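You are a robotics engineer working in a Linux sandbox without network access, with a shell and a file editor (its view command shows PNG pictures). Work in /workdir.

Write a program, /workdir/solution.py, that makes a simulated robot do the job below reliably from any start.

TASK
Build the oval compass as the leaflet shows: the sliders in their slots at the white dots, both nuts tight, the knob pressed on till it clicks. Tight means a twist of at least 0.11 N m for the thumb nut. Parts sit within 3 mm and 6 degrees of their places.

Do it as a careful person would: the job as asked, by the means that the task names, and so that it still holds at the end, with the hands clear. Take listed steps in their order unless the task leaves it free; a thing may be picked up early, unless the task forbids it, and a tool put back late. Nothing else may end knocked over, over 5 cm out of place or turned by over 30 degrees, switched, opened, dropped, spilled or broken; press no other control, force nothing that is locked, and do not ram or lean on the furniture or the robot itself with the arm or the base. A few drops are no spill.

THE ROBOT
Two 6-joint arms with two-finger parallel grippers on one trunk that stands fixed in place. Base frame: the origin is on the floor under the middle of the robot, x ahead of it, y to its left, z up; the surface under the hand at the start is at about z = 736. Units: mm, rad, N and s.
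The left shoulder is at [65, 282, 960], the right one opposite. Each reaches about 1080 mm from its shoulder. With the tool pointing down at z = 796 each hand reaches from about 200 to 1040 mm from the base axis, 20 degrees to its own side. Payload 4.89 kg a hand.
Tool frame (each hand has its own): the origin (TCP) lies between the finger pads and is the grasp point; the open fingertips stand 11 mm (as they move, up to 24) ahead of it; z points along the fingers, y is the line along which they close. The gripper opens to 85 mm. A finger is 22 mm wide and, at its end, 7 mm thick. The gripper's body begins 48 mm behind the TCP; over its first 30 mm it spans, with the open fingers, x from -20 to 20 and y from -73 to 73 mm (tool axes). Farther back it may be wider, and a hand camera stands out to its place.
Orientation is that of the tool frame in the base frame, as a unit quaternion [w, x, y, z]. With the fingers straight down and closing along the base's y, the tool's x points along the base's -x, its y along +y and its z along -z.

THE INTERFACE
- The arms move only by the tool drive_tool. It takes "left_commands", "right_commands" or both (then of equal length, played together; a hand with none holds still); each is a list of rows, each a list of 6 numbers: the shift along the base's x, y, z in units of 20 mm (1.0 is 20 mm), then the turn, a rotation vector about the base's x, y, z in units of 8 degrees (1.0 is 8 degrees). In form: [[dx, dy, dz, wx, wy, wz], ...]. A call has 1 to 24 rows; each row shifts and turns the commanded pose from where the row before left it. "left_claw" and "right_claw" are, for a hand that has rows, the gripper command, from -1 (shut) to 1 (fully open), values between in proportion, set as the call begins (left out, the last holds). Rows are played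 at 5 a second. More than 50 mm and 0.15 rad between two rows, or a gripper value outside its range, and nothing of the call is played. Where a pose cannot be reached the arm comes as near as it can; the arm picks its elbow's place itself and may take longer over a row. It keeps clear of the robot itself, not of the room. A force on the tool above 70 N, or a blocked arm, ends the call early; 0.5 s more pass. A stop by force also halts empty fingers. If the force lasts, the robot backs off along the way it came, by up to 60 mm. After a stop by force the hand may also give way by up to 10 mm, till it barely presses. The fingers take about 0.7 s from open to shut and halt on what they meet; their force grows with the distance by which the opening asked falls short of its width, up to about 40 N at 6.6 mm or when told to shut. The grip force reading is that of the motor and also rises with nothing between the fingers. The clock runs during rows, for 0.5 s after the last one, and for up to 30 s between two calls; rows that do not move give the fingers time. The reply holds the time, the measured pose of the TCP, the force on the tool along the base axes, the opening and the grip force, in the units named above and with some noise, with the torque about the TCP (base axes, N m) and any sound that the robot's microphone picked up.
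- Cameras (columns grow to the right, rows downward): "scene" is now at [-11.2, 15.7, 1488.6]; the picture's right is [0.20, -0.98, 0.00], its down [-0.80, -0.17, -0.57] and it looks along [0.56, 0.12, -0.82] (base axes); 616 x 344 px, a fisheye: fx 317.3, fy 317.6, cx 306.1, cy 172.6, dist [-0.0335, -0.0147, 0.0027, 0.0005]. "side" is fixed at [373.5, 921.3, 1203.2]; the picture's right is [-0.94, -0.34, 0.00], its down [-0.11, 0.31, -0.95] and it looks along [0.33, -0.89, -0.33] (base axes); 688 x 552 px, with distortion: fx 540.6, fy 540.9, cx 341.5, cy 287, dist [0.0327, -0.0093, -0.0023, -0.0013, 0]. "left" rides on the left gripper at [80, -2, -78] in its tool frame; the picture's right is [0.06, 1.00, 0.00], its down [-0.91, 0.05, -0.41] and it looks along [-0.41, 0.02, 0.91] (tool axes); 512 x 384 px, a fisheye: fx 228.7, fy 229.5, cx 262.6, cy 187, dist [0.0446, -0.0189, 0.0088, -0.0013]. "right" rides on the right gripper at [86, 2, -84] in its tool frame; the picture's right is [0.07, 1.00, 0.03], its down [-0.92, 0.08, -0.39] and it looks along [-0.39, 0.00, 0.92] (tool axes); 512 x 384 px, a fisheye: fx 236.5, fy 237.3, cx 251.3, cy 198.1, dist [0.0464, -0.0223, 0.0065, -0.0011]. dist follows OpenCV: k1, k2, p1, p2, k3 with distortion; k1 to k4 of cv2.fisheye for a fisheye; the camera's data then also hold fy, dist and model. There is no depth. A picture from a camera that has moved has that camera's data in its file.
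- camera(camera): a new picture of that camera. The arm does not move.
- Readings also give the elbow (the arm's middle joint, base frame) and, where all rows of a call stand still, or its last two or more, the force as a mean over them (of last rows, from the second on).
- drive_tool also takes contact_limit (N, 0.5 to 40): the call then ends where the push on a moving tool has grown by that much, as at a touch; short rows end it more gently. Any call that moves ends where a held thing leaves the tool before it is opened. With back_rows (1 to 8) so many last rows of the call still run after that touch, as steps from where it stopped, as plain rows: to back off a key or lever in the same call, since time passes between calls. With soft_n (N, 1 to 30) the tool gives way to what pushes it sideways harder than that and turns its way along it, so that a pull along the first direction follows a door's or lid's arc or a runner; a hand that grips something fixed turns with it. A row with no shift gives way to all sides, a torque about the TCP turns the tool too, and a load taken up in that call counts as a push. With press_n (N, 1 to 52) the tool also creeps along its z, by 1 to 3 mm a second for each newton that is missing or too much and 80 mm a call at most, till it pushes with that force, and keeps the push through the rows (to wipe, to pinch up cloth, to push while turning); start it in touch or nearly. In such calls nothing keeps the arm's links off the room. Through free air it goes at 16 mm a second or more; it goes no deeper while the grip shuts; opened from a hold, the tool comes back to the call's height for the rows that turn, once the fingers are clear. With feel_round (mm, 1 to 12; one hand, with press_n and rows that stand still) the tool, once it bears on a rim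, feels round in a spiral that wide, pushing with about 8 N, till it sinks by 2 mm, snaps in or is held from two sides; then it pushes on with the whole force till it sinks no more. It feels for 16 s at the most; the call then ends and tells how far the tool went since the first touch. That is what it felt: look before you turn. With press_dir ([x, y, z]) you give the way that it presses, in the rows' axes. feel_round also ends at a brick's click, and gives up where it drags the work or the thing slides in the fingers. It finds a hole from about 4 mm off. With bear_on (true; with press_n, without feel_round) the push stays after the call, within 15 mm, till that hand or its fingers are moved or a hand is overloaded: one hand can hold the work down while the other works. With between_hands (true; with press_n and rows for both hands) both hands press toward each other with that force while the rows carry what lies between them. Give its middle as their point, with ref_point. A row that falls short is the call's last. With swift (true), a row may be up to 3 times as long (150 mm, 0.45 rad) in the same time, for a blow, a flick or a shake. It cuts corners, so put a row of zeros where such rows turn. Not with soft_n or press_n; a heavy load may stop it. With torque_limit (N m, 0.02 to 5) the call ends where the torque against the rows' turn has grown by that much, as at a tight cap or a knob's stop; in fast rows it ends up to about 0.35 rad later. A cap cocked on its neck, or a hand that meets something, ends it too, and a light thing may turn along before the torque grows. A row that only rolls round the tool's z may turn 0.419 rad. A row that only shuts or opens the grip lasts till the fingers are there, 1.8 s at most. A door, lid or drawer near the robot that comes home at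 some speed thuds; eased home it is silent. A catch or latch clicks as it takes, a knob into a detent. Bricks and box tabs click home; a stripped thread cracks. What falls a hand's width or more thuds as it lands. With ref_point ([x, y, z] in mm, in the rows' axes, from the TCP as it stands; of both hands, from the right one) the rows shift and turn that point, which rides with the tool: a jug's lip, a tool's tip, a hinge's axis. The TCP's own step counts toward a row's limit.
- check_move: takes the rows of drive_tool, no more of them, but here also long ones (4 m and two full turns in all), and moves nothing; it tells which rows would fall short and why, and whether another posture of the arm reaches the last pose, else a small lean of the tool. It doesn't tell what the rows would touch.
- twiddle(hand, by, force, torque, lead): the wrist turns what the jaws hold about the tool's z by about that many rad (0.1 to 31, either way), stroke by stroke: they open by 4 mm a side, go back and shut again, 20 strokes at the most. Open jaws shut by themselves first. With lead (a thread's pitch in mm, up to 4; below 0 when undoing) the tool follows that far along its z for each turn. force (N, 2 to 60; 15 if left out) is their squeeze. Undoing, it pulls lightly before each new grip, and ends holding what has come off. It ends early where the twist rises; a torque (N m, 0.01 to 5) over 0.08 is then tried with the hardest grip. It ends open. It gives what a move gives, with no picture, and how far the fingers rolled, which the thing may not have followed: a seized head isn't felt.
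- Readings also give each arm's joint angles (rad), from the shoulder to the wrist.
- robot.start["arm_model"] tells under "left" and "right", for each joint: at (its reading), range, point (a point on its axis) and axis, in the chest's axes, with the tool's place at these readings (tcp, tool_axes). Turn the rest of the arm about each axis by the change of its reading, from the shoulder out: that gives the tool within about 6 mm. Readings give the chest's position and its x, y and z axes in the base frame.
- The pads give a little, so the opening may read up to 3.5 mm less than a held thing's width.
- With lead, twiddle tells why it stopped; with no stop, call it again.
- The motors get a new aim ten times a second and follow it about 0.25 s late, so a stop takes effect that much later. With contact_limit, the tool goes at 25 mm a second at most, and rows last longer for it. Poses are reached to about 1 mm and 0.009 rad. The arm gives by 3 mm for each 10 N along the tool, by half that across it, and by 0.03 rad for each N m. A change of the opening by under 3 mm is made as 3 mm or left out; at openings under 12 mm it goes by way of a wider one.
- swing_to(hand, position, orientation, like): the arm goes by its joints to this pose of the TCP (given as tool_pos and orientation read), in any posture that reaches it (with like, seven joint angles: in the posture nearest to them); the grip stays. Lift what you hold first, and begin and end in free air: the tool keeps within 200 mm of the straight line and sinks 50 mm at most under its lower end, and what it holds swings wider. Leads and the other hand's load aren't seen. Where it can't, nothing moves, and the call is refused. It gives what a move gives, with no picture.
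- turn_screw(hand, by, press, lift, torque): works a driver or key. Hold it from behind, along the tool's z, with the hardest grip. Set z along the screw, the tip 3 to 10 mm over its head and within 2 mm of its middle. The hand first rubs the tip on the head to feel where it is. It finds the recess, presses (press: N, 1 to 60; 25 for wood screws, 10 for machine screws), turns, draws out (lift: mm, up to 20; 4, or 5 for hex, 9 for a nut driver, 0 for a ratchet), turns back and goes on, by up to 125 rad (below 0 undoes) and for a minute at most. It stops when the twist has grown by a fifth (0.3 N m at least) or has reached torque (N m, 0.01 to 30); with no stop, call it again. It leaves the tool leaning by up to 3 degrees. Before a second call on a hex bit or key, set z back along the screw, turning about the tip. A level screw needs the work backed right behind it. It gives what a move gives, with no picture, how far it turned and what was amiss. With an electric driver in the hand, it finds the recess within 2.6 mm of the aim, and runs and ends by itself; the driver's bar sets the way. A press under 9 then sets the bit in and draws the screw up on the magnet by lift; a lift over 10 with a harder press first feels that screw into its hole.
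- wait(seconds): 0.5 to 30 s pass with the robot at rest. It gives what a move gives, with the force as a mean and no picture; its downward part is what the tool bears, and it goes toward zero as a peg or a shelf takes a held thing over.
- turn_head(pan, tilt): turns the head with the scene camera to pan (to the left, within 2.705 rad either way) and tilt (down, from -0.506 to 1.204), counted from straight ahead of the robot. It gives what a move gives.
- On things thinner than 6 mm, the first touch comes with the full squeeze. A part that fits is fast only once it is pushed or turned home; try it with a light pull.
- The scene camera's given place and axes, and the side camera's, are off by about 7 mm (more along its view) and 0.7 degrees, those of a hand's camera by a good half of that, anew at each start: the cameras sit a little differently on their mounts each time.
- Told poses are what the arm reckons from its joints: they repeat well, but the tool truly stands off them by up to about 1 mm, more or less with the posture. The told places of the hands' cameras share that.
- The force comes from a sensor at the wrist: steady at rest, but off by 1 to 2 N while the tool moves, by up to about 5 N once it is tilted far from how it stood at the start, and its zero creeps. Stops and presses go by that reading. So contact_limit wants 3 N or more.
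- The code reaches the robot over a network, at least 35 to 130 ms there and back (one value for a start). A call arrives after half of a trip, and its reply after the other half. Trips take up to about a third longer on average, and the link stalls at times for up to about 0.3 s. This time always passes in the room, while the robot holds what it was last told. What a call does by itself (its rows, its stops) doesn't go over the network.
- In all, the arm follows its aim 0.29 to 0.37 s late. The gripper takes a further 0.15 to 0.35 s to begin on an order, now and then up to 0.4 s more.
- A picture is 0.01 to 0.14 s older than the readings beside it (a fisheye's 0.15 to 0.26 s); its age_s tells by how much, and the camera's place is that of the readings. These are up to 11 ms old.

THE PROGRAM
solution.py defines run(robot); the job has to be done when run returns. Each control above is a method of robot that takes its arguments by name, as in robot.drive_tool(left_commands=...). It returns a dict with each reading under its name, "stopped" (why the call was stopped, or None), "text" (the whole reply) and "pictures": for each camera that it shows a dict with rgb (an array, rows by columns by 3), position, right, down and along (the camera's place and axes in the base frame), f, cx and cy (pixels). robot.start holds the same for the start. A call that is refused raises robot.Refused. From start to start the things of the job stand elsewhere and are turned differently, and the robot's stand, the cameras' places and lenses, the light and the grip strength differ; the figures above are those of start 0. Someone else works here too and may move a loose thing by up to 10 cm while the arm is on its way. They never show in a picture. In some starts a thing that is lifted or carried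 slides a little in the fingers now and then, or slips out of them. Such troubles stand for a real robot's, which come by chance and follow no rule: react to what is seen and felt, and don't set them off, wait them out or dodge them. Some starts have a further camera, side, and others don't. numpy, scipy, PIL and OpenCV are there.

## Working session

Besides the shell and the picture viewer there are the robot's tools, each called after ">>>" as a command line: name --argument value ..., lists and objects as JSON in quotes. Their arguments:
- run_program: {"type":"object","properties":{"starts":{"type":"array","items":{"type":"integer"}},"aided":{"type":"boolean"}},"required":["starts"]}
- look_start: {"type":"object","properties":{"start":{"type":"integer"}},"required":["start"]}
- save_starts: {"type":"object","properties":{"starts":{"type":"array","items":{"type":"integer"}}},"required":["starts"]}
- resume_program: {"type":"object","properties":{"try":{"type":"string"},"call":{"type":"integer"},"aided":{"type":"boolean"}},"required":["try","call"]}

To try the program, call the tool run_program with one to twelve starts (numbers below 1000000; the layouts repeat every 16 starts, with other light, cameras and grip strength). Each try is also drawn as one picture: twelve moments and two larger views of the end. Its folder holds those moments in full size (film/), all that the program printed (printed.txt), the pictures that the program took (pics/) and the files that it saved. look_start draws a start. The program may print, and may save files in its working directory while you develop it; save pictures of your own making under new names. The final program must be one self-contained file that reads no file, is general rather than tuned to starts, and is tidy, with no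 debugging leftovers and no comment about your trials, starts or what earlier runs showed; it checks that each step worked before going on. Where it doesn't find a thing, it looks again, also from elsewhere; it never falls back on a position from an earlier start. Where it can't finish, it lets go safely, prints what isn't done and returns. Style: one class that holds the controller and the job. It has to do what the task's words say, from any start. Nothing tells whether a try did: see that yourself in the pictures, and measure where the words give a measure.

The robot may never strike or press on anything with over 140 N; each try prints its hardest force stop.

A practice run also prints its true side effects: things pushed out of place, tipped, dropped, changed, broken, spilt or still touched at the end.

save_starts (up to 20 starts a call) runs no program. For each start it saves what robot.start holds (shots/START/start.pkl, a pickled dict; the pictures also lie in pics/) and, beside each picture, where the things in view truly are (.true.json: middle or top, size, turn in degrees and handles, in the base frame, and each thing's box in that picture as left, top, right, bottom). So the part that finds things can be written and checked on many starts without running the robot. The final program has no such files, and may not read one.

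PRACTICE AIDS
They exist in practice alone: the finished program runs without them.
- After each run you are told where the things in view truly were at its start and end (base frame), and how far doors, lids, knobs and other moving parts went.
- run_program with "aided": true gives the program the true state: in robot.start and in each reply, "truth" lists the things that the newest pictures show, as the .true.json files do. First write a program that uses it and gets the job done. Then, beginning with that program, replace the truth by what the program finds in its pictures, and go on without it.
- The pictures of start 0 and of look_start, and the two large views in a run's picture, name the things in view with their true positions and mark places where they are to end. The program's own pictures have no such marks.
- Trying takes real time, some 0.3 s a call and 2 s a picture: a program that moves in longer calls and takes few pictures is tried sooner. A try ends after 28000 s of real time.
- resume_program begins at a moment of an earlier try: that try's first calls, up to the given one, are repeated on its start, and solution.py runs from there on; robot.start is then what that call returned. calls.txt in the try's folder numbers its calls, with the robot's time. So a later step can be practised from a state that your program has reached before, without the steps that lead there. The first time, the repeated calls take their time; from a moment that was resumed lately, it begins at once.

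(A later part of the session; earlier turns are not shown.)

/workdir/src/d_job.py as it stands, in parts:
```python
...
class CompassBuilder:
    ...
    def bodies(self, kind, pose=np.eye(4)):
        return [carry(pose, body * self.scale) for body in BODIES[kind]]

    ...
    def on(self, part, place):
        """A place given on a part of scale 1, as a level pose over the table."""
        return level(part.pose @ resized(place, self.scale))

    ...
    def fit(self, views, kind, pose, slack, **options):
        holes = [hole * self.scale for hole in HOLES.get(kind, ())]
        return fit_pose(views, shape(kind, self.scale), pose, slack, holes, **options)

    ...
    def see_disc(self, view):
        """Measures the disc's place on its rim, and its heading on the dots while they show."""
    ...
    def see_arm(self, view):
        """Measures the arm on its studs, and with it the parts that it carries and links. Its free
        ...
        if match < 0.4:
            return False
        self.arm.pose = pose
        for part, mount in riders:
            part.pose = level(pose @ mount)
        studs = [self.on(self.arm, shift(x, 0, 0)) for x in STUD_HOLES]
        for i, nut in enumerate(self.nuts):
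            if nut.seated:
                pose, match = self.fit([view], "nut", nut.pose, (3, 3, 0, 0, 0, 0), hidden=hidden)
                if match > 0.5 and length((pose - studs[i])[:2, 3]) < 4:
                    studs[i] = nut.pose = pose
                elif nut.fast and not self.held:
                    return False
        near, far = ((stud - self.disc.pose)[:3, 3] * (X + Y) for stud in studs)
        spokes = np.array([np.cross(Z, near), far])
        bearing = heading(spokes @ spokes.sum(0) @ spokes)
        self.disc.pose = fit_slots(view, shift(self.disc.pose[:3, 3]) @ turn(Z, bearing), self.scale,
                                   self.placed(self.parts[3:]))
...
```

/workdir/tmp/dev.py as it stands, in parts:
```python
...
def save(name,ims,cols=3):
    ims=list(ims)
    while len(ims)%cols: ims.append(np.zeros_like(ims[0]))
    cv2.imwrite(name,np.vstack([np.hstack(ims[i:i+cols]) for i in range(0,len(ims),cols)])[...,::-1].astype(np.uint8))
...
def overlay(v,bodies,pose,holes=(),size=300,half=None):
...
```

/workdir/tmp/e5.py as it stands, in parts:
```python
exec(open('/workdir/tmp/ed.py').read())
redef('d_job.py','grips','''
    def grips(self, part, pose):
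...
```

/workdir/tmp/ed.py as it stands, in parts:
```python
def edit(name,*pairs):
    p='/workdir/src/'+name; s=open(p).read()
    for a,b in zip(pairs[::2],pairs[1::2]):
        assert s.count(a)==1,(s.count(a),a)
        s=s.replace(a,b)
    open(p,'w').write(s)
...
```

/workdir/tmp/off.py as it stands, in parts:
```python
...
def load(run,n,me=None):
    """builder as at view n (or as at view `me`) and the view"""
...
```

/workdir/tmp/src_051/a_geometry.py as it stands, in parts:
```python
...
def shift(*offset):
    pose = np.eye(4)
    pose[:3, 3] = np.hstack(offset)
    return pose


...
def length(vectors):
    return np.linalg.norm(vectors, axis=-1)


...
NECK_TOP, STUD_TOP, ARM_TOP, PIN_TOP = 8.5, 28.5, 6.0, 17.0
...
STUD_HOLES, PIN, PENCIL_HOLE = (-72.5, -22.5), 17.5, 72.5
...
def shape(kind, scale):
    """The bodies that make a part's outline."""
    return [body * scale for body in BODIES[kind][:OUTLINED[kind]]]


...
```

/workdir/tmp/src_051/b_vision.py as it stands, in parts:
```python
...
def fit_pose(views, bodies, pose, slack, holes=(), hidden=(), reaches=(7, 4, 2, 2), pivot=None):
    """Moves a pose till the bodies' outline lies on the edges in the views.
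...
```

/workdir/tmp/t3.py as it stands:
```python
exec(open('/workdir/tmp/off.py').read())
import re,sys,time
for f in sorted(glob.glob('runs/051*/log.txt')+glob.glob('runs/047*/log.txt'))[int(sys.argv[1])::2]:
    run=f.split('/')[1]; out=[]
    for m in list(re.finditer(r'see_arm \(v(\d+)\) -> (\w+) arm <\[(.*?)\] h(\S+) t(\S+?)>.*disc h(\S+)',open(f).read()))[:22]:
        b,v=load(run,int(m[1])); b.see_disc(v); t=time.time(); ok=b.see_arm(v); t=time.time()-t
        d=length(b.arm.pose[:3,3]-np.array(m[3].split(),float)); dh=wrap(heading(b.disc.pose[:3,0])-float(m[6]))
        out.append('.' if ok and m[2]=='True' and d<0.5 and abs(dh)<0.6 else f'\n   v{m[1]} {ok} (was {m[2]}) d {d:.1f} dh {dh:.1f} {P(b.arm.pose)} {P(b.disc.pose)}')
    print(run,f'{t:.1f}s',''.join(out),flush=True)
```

```bash
cd /workdir && grep -n "passed its limit" runs/053_*/log.txt | cut -c1-260; n=$(grep -m1 "RAISED the arm left" runs/053_start365/log.txt | awk '{print $1}'); tmp/lg 053_start365 $((n-8)) $((n+28)) 'fit |sight_part|align' 210; grep -h "contact_limit': 8" runs/053_start3{52,62}/log.txt | cut -c1-220
```

```text
runs/053_start365/log.txt:80: 55   124     drive 2 0 {} <[839.2 232.5  39.3] h175.1 t173.5> F [-1.6, -0.3, 0.7] M 0.0 gap 0.0 stopped in row 2 (left hand): the force on the tool passed its limit a 
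 38 81 snap v17 left <[905.3 169.4 141.4] h87.5 t176.5>
 40 84 snap v18 left <[846. 165.7 102.] h88.1 t179.8>
 40 84 measure (arm, (v17, v18), (sight(0.90 [842. 232. 9.]), sight(0.90 [840. 233. 9.]))) -> True arm <[845.6 230.5 11.6] h-2.4 t6.9>
 40 84 choose_grip (arm, None, 6) -> (left, grip(lean 0 cost 1.9 direct False at [-10.3 0. 1.3])) 
 42 94 drive 10 c4 <[838.5 231.3 37.6] h177.5 t172.9> F [-0.9, -0.8, 0.6] M 0.0 gap 34.4 
 42 94 probe (<[838.4 231.3 37.9] h177.6 t173.1>, 3.00) -> 0.37 
 43 95 drive 2 0 {} <[838.7 231.4 38.1] h177.6 t173.3> F [-0.2, 0.4, 0.8] M 0.01 gap 22.9 
 43 95 grasp (arm, grip(lean 0 cost 1.9 direct False at [-10.1 0. 1.5])) -> None 
 44 97 free_spot () -> <[630. -50. 0.] h0.0 t0.0> 
 45 97 drive 31 None {} <[838.5 231.5 49.6] h177.5 t173.2> F [-0.4, -0.4, -0.2] M -0.01 gap 0.0 the held thing left the tool; the comman 
 45 97 put_down () RAISED the arm left the fingers
 45 97 set_aside (arm) RAISED the arm left the fingers
 45 97 lay_out_disc () RAISED the arm left the fingers
 47 101 recover () -> None 
 47 101 best_work_place () -> <[655. 125. 0.] h-69.1 t0.0> 
 49 105 snap v19 left <[898. 170.1 140.1] h87.3 t176.4>
 52 113 snap v20 left <[840.8 299.6 102.6] h-94.0 t179.6>
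 52 113 measure (arm, (v19, v20), (sight(0.89 [843. 233. 9.]), sight(0.88 [841. 230. 9.]))) -> True arm <[845.9 231.4 11.4] h-4.7 t6.6>
 52 113 choose_grip (arm, None, 6) -> (left, grip(lean 0 cost 2.3 direct False at [-10.3 0. 1.3])) 
 54 123 drive 10 c4 <[838.7 232.5 38.] h175.1 t173.5> F [-1.3, -0.5, 0.4] M 0.0 gap 34.7 
 54 123 probe (<[838.5 232.8 37.7] h175.3 t173.4>, 3.00) -> 0.48 
 55 124 drive 2 0 {} <[839.2 232.5 39.3] h175.1 t173.5> F [-1.6, -0.3, 0.7] M 0.0 gap 0.0 the force on the tool passed its limit a 
 55 124 grasp (arm, grip(lean 0 cost 2.3 direct False at [-10.3 0. 1.3])) RAISED the jaws did not close on the arm
 55 124 set_aside (arm) RAISED the jaws did not close on the arm
 55 124 lay_out_disc () RAISED the jaws did not close on the arm
 57 128 recover () -> None 
 57 128 best_work_place () -> <[655. 125. 0.] h-69.1 t0.0> 
 59 132 snap v21 left <[764.7 303.4 129.3] h-94.6 t165.6>
 61 136 snap v22 left <[867.3 322.9 102.5] h-111.2 t179.8>
 61 136 measure (arm, (v21, v22), (sight(0.96 [849. 259. 9.]), sight(0.91 [850. 258. 9.]))) -> True arm <[851.2 260. 0.] h-21.2 t0.0>
 61 136 choose_grip (arm, None, 6) -> (left, grip(lean 0 cost 3.8 direct False at [20.7 0. 1.3])) 
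 63 146 drive 11 c4 <[870.3 252.6 24.8] h158.9 t179.8> F [-1.1, -0.4, -0.3] M -0.01 gap 34.7 
 63 146 probe (<[870.4 252.5 25.3] h158.8 t180.0>, 3.00) -> 0.56 
 64 148 drive 2 0 {} <[870.2 252.5 24.8] h158.9 t179.8> F [-1.5, -0.4, 0.1] M -0.01 gap 22.9 
 64 148 grasp (arm, grip(lean 0 cost 3.8 direct False at [20.5 0. 0.8])) -> None 
 65 149 free_spot () -> <[630. -50. 0.] h0.0 t0.0> 
 68 160 drive 11 c4 <[649.9 -50.2 24.6] h180.0 t179.8> F [-1.7, 0.0, 0.1] M 0.0 gap 22.9 TOUCH
 68 160 probe (<[650.5 -50. 18.8] h180.0 t180.0>) -> 5.83 
 70 163 put_down () -> None 
 70 163 set_aside (arm) -> None 
 70 163 best_work_place () -> <[655. 125. 0.] h-69.1 t0.0> 
 72 167 snap v23 left <[816.2 211.1 83.5] h-165.6 t179.6>
 72 167 see_disc (v23) -> True disc <[761.4 189.3 -0.] h-39.3 t0.0>
 72 167 choose_grip (disc, None, 6) -> (left, grip(lean 0 cost 0.0 direct False at [-0. -32.6 7.4])) 
 73   171    drive 74 None {'contact_limit': 8} <[676.5  65.7  44. ] h-122.8 t179.6> F [0.1, 0.1, 0.1] M 0.02 gap 0.0 stopped in row 24 (left hand): the held thing left the tool; the comma 
 50   116    drive 38 None {'contact_limit': 8} <[712.3  79.8  43.2] h163.9 t180.0> F [-0.2, 0.1, -0.3] M -0.03 gap 37.5 stopped in row 14 (right hand): the held thing left the tool; the comm 
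```

```bash
cd /workdir && n=$(grep -m1 "RAISED the compass does" runs/053_start363/log.txt | awk '{print $1}'); tmp/lg 053_start363 $((n-14)) $((n+22)) 'sight_part|align|probe' 190; n=$(grep -m1 "RAISED the slider does not sit" runs/053_start329/log.txt | awk '{print $1}'); tmp/lg 053_start329 $((n-8)) $((n+1)) 'sight_part|align|probe' 190
```

```text
364 822 drive 6 c4 <[648.9 63.1 73.4] h-89.9 t178.9> F [0.6, -1.1, 0.5] M -0.01 gap 18.7 
368 830 drive 16 c4 <[649.3 63.2 57.6] h-90.0 t179.1> F [1.3, 0.0, 0.9] M -0.01 gap 18.7 TOUCH
368 830 insert (<[649.4 62.9 57.7] h-90.2 t179.3>, 11.67) -> True 
372 838 snap v69 right <[704.1 112.4 109.] h-165.3 t179.7>
372 838 fit ((v69), disc, <[658.9 129.6 0.] h-129.4 t0.0>, (5, 5, 0, 0, 0, 0)) -> (<[658.5 129.3 0.] h-129.4 t0.0>, 1.00) 
372 838 see_disc (v69) -> True disc <[658.5 129.3 0.] h-129.4 t0.0>
372 838 fit ((v69), nut, <[624.7 157.5 22.4] h6.3 t0.0>, (3, 3, 0, 0, 0, 0)) -> (<[625. 156.8 22.4] h6.3 t0.0>, 0.43) 
372 838 see_arm (v69) -> False arm <[644.3 82.9 17.7] h-75.3 t0.3>(1.13, 0.89) disc h-129.4
374 840 snap v70 right <[699.4 117.3 139.] h-159.9 t179.7>
374 840 fit ((v70), disc, <[658.8 129.1 -0.] h-129.4 t0.0>, (5, 5, 0, 0, 0, 0)) -> (<[658.4 128.9 0.] h-129.4 t0.0>, 1.00) 
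374 840 see_disc (v70) -> True disc <[658.4 128.9 0.] h-129.4 t0.0>
374 840 fit ((v70), nut, <[624.9 156.9 22.6] h6.2 t0.0>, (3, 3, 0, 0, 0, 0)) -> (<[624.7 156.2 22.6] h6.2 t0.0>, 0.39) 
374 840 see_arm (v70) -> False arm <[644.4 82.3 17.6] h-75.4 t0.2>(1.13, 0.89) disc h-129.4
376 843 snap v71 right <[699.2 95.6 168.6] h179.7 t180.0>
376 843 fit ((v71), disc, <[659.2 129.2 -0.] h-129.4 t0.0>, (5, 5, 0, 0, 0, 0)) -> (<[658.6 129.1 0.] h-129.4 t0.0>, 1.00) 
376 843 see_disc (v71) -> True disc <[658.6 129.1 0.] h-129.4 t0.0>
376 843 fit ((v71), nut, <[625.2 156.9 22.4] h6.2 t0.0>, (3, 3, 0, 0, 0, 0)) -> (<[625. 156.4 22.4] h6.2 t0.0>, 0.45) 
376 843 see_arm (v71) -> False arm <[644.6 82.2 17.7] h-75.4 t0.3>(1.13, 0.89) disc h-129.4
378 846 snap v72 right <[696.3 88.3 198.4] h172.2 t180.0>
378 846 fit ((v72), disc, <[659.1 129.3 -0.] h-129.4 t0.0>, (5, 5, 0, 0, 0, 0)) -> (<[658.4 129.3 0.] h-129.4 t0.0>, 1.00) 
378 846 see_disc (v72) -> True disc <[658.4 129.3 0.] h-129.4 t0.0>
378 846 fit ((v72), nut, <[624.9 157. 22.5] h6.2 t0.0>, (3, 3, 0, 0, 0, 0)) -> (<[624.9 156.3 22.5] h6.2 t0.0>, 0.49) 
378 846 see_arm (v72) -> False arm <[644.4 82.4 17.6] h-75.4 t0.2>(1.13, 0.89) disc h-129.4
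378 846 confirm (knob, <[17.5 0. 6.] h0.0 t0.0>) RAISED the compass does not look as it should
378 846 fit_knob () RAISED the compass does not look as it should
379 848 recover () -> None 
381 852 snap v73 right <[704.5 111.8 108.7] h-166.3 t179.7>
381 852 fit ((v73), disc, <[658.6 129.3 0.] h-129.4 t0.0>, (5, 5, 0, 0, 0, 0)) -> (<[658.4 129. -0.] h-129.4 t0.0>, 1.00) 
381 852 see_disc (v73) -> True disc <[658.4 129. -0.] h-129.4 t0.0>
381 852 fit ((v73), nut, <[624.7 157.3 22.7] h6.3 t0.0>, (3, 3, 0, 0, 0, 0)) -> (<[624.9 156.1 22.7] h6.3 t0.0>, 0.59) 
381 852 fit ((v73), nut, <[638.6 105.7 23.8] h1.9 t0.0>, (3, 3, 0, 0, 0, 0)) -> (<[639.1 105. 23.8] h1.9 t0.0>, 0.75) 
381 852 see_arm (v73) -> True arm <[644.2 82.7 17.6] h-75.4 t0.1>(0.65, 1.10) disc h-129.3
381 852 fit ((v73), knob, <[648.9 64.7 24.] h-75.4 t0.0>, (2, 2, 1, 2, 2, 0)) -> (<[649.6 63.4 24.1] h-75.4 t0.5>, 0.82) 
381 852 confirm (knob, <[17.5 0. 6.] h0.0 t0.0>) -> None 
382 855 drive 9 0 {} <[648.6 64.6 87.7] h-150.7 t179.6> F [0.8, -0.5, -0.6] M 0.01 gap 0.0 
386 863 drive 10 c4 <[649.1 65.2 73.8] h-150.6 t179.8> F [1.5, -1.0, 0.8] M 0.0 gap 0.0 TOUCH
387 865 drive 6 None {'press_n': 20} <[650. 65.4 73.] h-150.6 t179.6> F [0.6, -1.2, 19.3] M 0.0 gap 0.0 
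388 867 drive 6 None {'press_n': 30} <[650.8 65.6 72.] h-150.6 t179.5> F [-1.9, -4.3, 30.0] M 0.02 gap 0.0 snap
392 872 snap v74 right <[706.6 96.7 108.9] h-172.5 t179.7>
392 872 fit ((v74), disc, <[659. 129.4 0.] h-129.3 t0.0>, (5, 5, 0, 0, 0, 0)) -> (<[658.7 129.1 0.] h-129.3 t0.0>, 1.00) 
392 872 see_disc (v74) -> True disc <[658.7 129.1 0.] h-129.3 t0.0>
392 872 fit ((v74), nut, <[625.2 156.3 22.6] h6.7 t0.0>, (3, 3, 0, 0, 0, 0)) -> (<[625. 156.5 22.6] h6.7 t0.0>, 0.61) 
392 872 fit ((v74), nut, <[639.8 105.4 23.9] h2.4 t0.0>, (3, 3, 0, 0, 0, 0)) -> (<[639.6 105.1 23.9] h2.4 t0.0>, 0.71) 
392 872 see_arm (v74) -> True arm <[645.1 83. 17.7] h-74.9 t0.2>(1.05, 1.21) disc h-129.2
392 872 true_up () -> None 
392 872 fit_knob () -> None 
394 876 snap v75 right <[927.6 28.8 211.5] h-165.8 t150.3>
396 880 snap v76 right <[1015.4 -71.2 104.5] h-168.1 t147.9>
398 883 snap v77 right <[1011.9 -106.2 157.9] h-133.1 t147.0>
400 886 snap v78 right <[951.9 -3.4 178.8] h-134.7 t154.4>
400 886 fit ((v77, v78), pencil, <[921.4 -45.6 11.4] h-165.1 t95.5>, (6, 6, 0.10, 0, 0, 12)) -> (<[923.7 -46.5 11.4] h-163.8 t95.5>, 0.24) 
400 886 fit ((v77, v78), pencil, <[938.9 -41.1 15.4] h-165.1 t0.0>, (6, 6, 0.10, 0, 0, 12)) -> (<[938.5 -40.7 15.4] h-164.9 t0.0>, 0.87) 
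400 886 fit ((v77, v78), pencil, <[956.4 -36.7 11.4] h14.9 t95.5>, (6, 6, 0.10, 0, 0, 12)) -> (<[956.9 -32.4 11.3] h20.6 t95.5>, 0.15) 
400 886 measure (pencil, (v77, v78), (sight(0.74 [938. -41. 73.]), sight(0.70 [939. -41. 73.]))) -> True pencil <[938.5 -40.7 15.4] h-164.9 t0.0>
400 886 choose_grip (pencil, <[665.1 8.7 2.] h-74.9 t0.0>, 6) -> (right, grip(lean 22 cost 13.7 direct True at [-5.9 0. 41.6])) 
134 285 snap v44 left <[863.6 179.1 130.6] h166.6 t162.7>
136 287 snap v45 left <[860.2 91.3 129.3] h166.7 t179.7>
136 287 fit ((v44, v45), slider, <[796.6 105.7 0.] h165.0 t0.0>, (6, 6, 0.10, 0, 0, 12)) -> (<[796.5 105.8 -0.] h165.1 t0.0>, 0.76) 
136 287 measure (slider, (v44, v45), (sight(0.92 [796. 105. 14.]), sight(0.99 [797. 106. 14.]))) -> True slider <[796.5 105.8 -0.] h165.1 t0.0>
136 287 choose_grip (slider, <[518.2 131.3 7.6] h152.0 t0.0>, 6) -> (left, grip(lean 0 cost 0.0 direct True at [0. 0. 10.9])) 
138 293 drive 11 c4 <[796.4 106.1 35.1] h165.2 t179.8> F [0.3, 0.0, 0.2] M 0.01 gap 17.6 
139 295 drive 2 0 {} <[796.4 106.1 35.1] h164.7 t179.8> F [0.2, -0.4, 0.0] M 0.01 gap 5.2 
139 295 grasp (slider, grip(lean 0 cost 0.0 direct True at [0.1 -0. 11.1])) -> None 
142 301 snap v46 left <[628.8 86. 80.4] h152.2 t179.6>
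142 301 fit ((v46), disc, <[578.2 99.8 0.] h152.0 t0.0>, (5, 5, 0, 0, 0, 0)) -> (<[578.2 99.5 -0.] h152.0 t0.0>, 1.00) 
142 301 see_disc (v46) -> True disc <[578.1 99.5 -0.] h152.1 t0.0>
142 301 fit ((v46), slider, <[628.8 85.8 45.3] h152.2 t0.4>, (1, 1, 8, 0, 6, 15)) -> (<[627.5 86.4 45.7] h146.6 t4.5>, 0.46) 
142 301 fit ((v46), slider, <[628.8 85.8 45.3] h152.2 t0.4>, (1, 1, 8, 0, 6, 15)) -> (<[627.4 86.9 45.7] h149.0 t5.6>, 0.47) 
142 301 fit ((v46), slider, <[628.8 85.8 36.3] h152.2 t0.4>, (1, 1, 8, 0, 6, 15)) -> (<[627.6 86.8 45.7] h148.8 t4.1>, 0.47) 
142 301 see_held (v46) RAISED the slider does not sit in the fingers as it was taken
142 301 fit_slider (1) RAISED the slider does not sit in the fingers as it was taken
142 301 free_spot () -> <[730. 100. 0.] h150.0 t0.0> 
```

```bash
cd /workdir && cat > tmp/t1.py <<'EOF'
exec(open('/workdir/tmp/off.py').read())
ims=[]
for run,n in (('053_start363',69),('053_start363',70),('047_start344',70),('047_start346',68)):
    b,v=load(run,n); b.see_disc(v); b.see_arm(v)
    ims.append(overlay(v,shape('nut',b.scale),b.nuts[0].pose,size=330,half=60))
b,v=load('053_start329',46); ims.append(overlay(v,shape('slider',b.scale),b.held.pose,size=330,half=60))
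save('tmp/x.png',ims,3)
EOF
python tmp/t1.py; grep -h "fit ((v[0-9]*), nut.*(3, 3, 0" runs/0{42,43,47,51,53}*/log.txt | awk '{print substr($NF,1,3)}' | sort | uniq -c
```

```text
      3 0.2
      7 0.3
      7 0.4
     36 0.5
    122 0.6
    586 0.7
    337 0.8
      1 0.9
```

View /workdir/tmp/x.png

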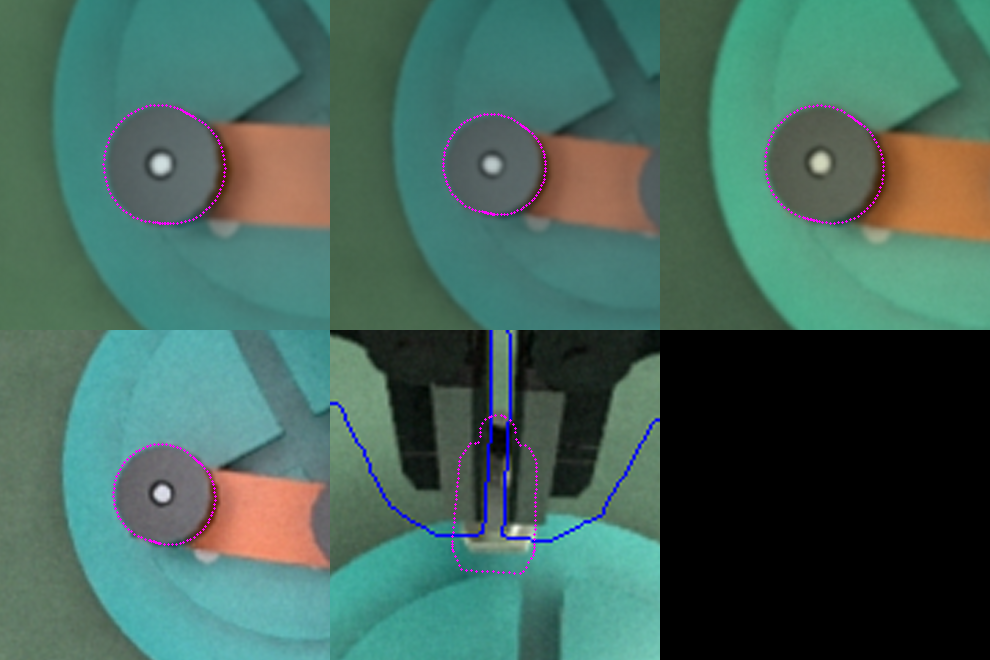

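```bash
cd /workdir && cat > tmp/e.py <<'EOF'
exec(open('/workdir/tmp/ed.py').read())
edit('d_job.py','''                pose, match = self.fit([view], "nut", nut.pose, (3, 3, 0, 0, 0, 0), hidden=hidden)
''','''                pose, match = fit_pose([view], self.bodies("nut"), nut.pose, (3, 3, 0, 0, 0, 0),
                                       hidden=hidden)
''')
EOF
python tmp/e.py; ./mk.sh; sed -i "s#glob.glob('runs/047\*/log.txt')#glob.glob('runs/053*/log.txt')#" tmp/t3.py; (python tmp/t3.py 0 > tmp/o0.txt 2>&1 & python tmp/t3.py 1 > tmp/o1.txt 2>&1; wait); cat tmp/o0.txt tmp/o1.txt | grep -v "v9[0-9] \|v10[0-9] "
```

```text
1974 solution.py
051_start348 0.4s ............
051_start350 0.4s .............
051_start352 0.4s .............
051_start354 0.4s .............
051_start356 0.4s .............
051_start358 0.5s .............
053_start329 0.4s .............
053_start349 0.4s ..............
053_start352 0.4s .............
053_start363 0.4s .......
   v69 True (was False) d 0.0 dh 0.1 <[644.3  82.9  17.7] h-75.3 t0.3> <[658.5 129.3   0. ] h-129.3 t0.0>
   v70 False (was False) d 0.0 dh -0.0 <[644.4  82.3  17.6] h-75.4 t0.2> <[658.4 128.9   0. ] h-129.4 t0.0>
   v71 True (was False) d 0.1 dh 0.1 <[644.6  82.2  17.7] h-75.4 t0.3> <[658.6 129.1   0. ] h-129.3 t0.0>
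   v72 True (was False) d 0.0 dh 0.3 <[644.4  82.4  17.6] h-75.4 t0.2> <[658.4 129.3   0. ] h-129.1 t0.0>...
   v81 False (was False) d 0.0 dh -0.0 <[644.8  82.9  17.8] h-75.5 t0.6> <[658.5 129.3   0. ] h-129.5 t0.0>...
053_start365 0.4s ............
053_start367 0.5s .............
051_start349 0.3s ..............
051_start351 0.3s ...........
051_start353 0.4s .............
051_start355 0.4s ............
051_start357 0.4s .............
051_start361 0.4s ............
053_start348 0.4s ..............
053_start351 0.4s .............
053_start362 0.5s ..............
053_start364 0.4s ..............
053_start366 0.4s ............
053_start368 0.5s ............
```

```bash
cd /workdir && cat > tmp/t1.py <<'EOF'
exec(open('/workdir/tmp/off.py').read())
for run,n in (('053_start363',69),('053_start363',70),('053_start363',81),('047_start344',70),('047_start346',68),('053_start368',68)):
    b,v=load(run,n); b.see_disc(v); ok=b.see_arm(v); out=[]
    for i in (0,1):
      for dx in (0,8,-8,15):
        g=b.on(b.arm,shift(STUD_HOLES[i]+dx,0,ARM_TOP))
        p,m=fit_pose([v],b.bodies('nut'),g,(3,3,0,0,0,0)); out.append(f'{m:.2f}/{length((p-g)[:2,3]):.1f}')
      out.append('|')
    print(run,n,ok,*out)
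EOF
python tmp/t1.py; grep -B6 -A3 "see_arm (v81)" runs/053_start363/log.txt | cut -c1-200
```

```text
053_start363 69 True 0.71/1.3 0.46/1.9 0.17/4.4 0.38/2.9 | 0.90/1.3 0.25/0.7 0.27/1.6 0.41/1.2 |
053_start363 70 False 0.58/1.1 0.34/2.1 0.27/2.6 0.29/3.7 | 0.91/0.8 0.39/1.0 0.41/3.0 0.30/0.2 |
053_start363 81 False 0.92/0.7 0.49/2.4 0.34/2.9 0.31/1.3 | 0.45/0.8 0.37/1.8 0.45/3.3 0.30/3.3 |
047_start344 70 True 0.77/0.7 0.52/2.8 0.22/1.8 0.29/0.8 | 0.96/1.1 0.38/1.9 0.37/1.8 0.28/1.5 |
047_start346 68 True 0.79/0.4 0.41/3.1 0.78/7.8 0.45/1.3 | 0.90/1.1 0.35/2.6 0.50/1.5 0.38/2.6 |
053_start368 68 False 0.00/0.0 0.00/0.0 0.00/0.0 0.00/0.0 | 0.00/0.0 0.00/0.0 0.00/0.0 0.00/0.0 |
414   923   insert (<[663.9   7.2  66.9] h-149.8 t160.8>, 22.28) -> True 
418   929    snap v81 right <[714.1  71.9 109.3] h-164.6 t179.8>
418   929     fit ((v81), disc, <[658.8 130.1   0. ] h-129.5 t0.0>, (5, 5, 0, 0, 0, 0)) -> (<[658.5 129.3   0. ] h-129.5 t0.0>, 1.00) 
418   929    see_disc (v81) -> True disc <[658.5 129.3   0. ] h-129.5 t0.0>
418   929     fit ((v81), nut, <[625.  158.3  22.2] h6.1 t0.0>, (3, 3, 0, 0, 0, 0)) -> (<[625.1 157.8  22.2] h6.1 t0.0>, 0.66) 
418   929     fit ((v81), nut, <[639.2 105.7  23.8] h1.8 t0.0>, (3, 3, 0, 0, 0, 0)) -> (<[639.5 105.6  23.8] h1.8 t0.0>, 0.38) 
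418   929    see_arm (v81) -> False arm <[644.8  82.9  17.8] h-75.5 t0.6>(2.02, 1.10, 2.60) disc h-129.5
420   932    snap v82 right <[704.2  89.8 138.4] h-147.1 t179.8>
420   932     fit ((v82), disc, <[658.8 129.8  -0. ] h-129.5 t0.0>, (5, 5, 0, 0, 0, 0)) -> (<[658.5 129.1   0. ] h-129.5 t0.0>, 1.00) 
420   932    see_disc (v82) -> True disc <[658.5 129.1   0. ] h-129.5 t0.0>
```

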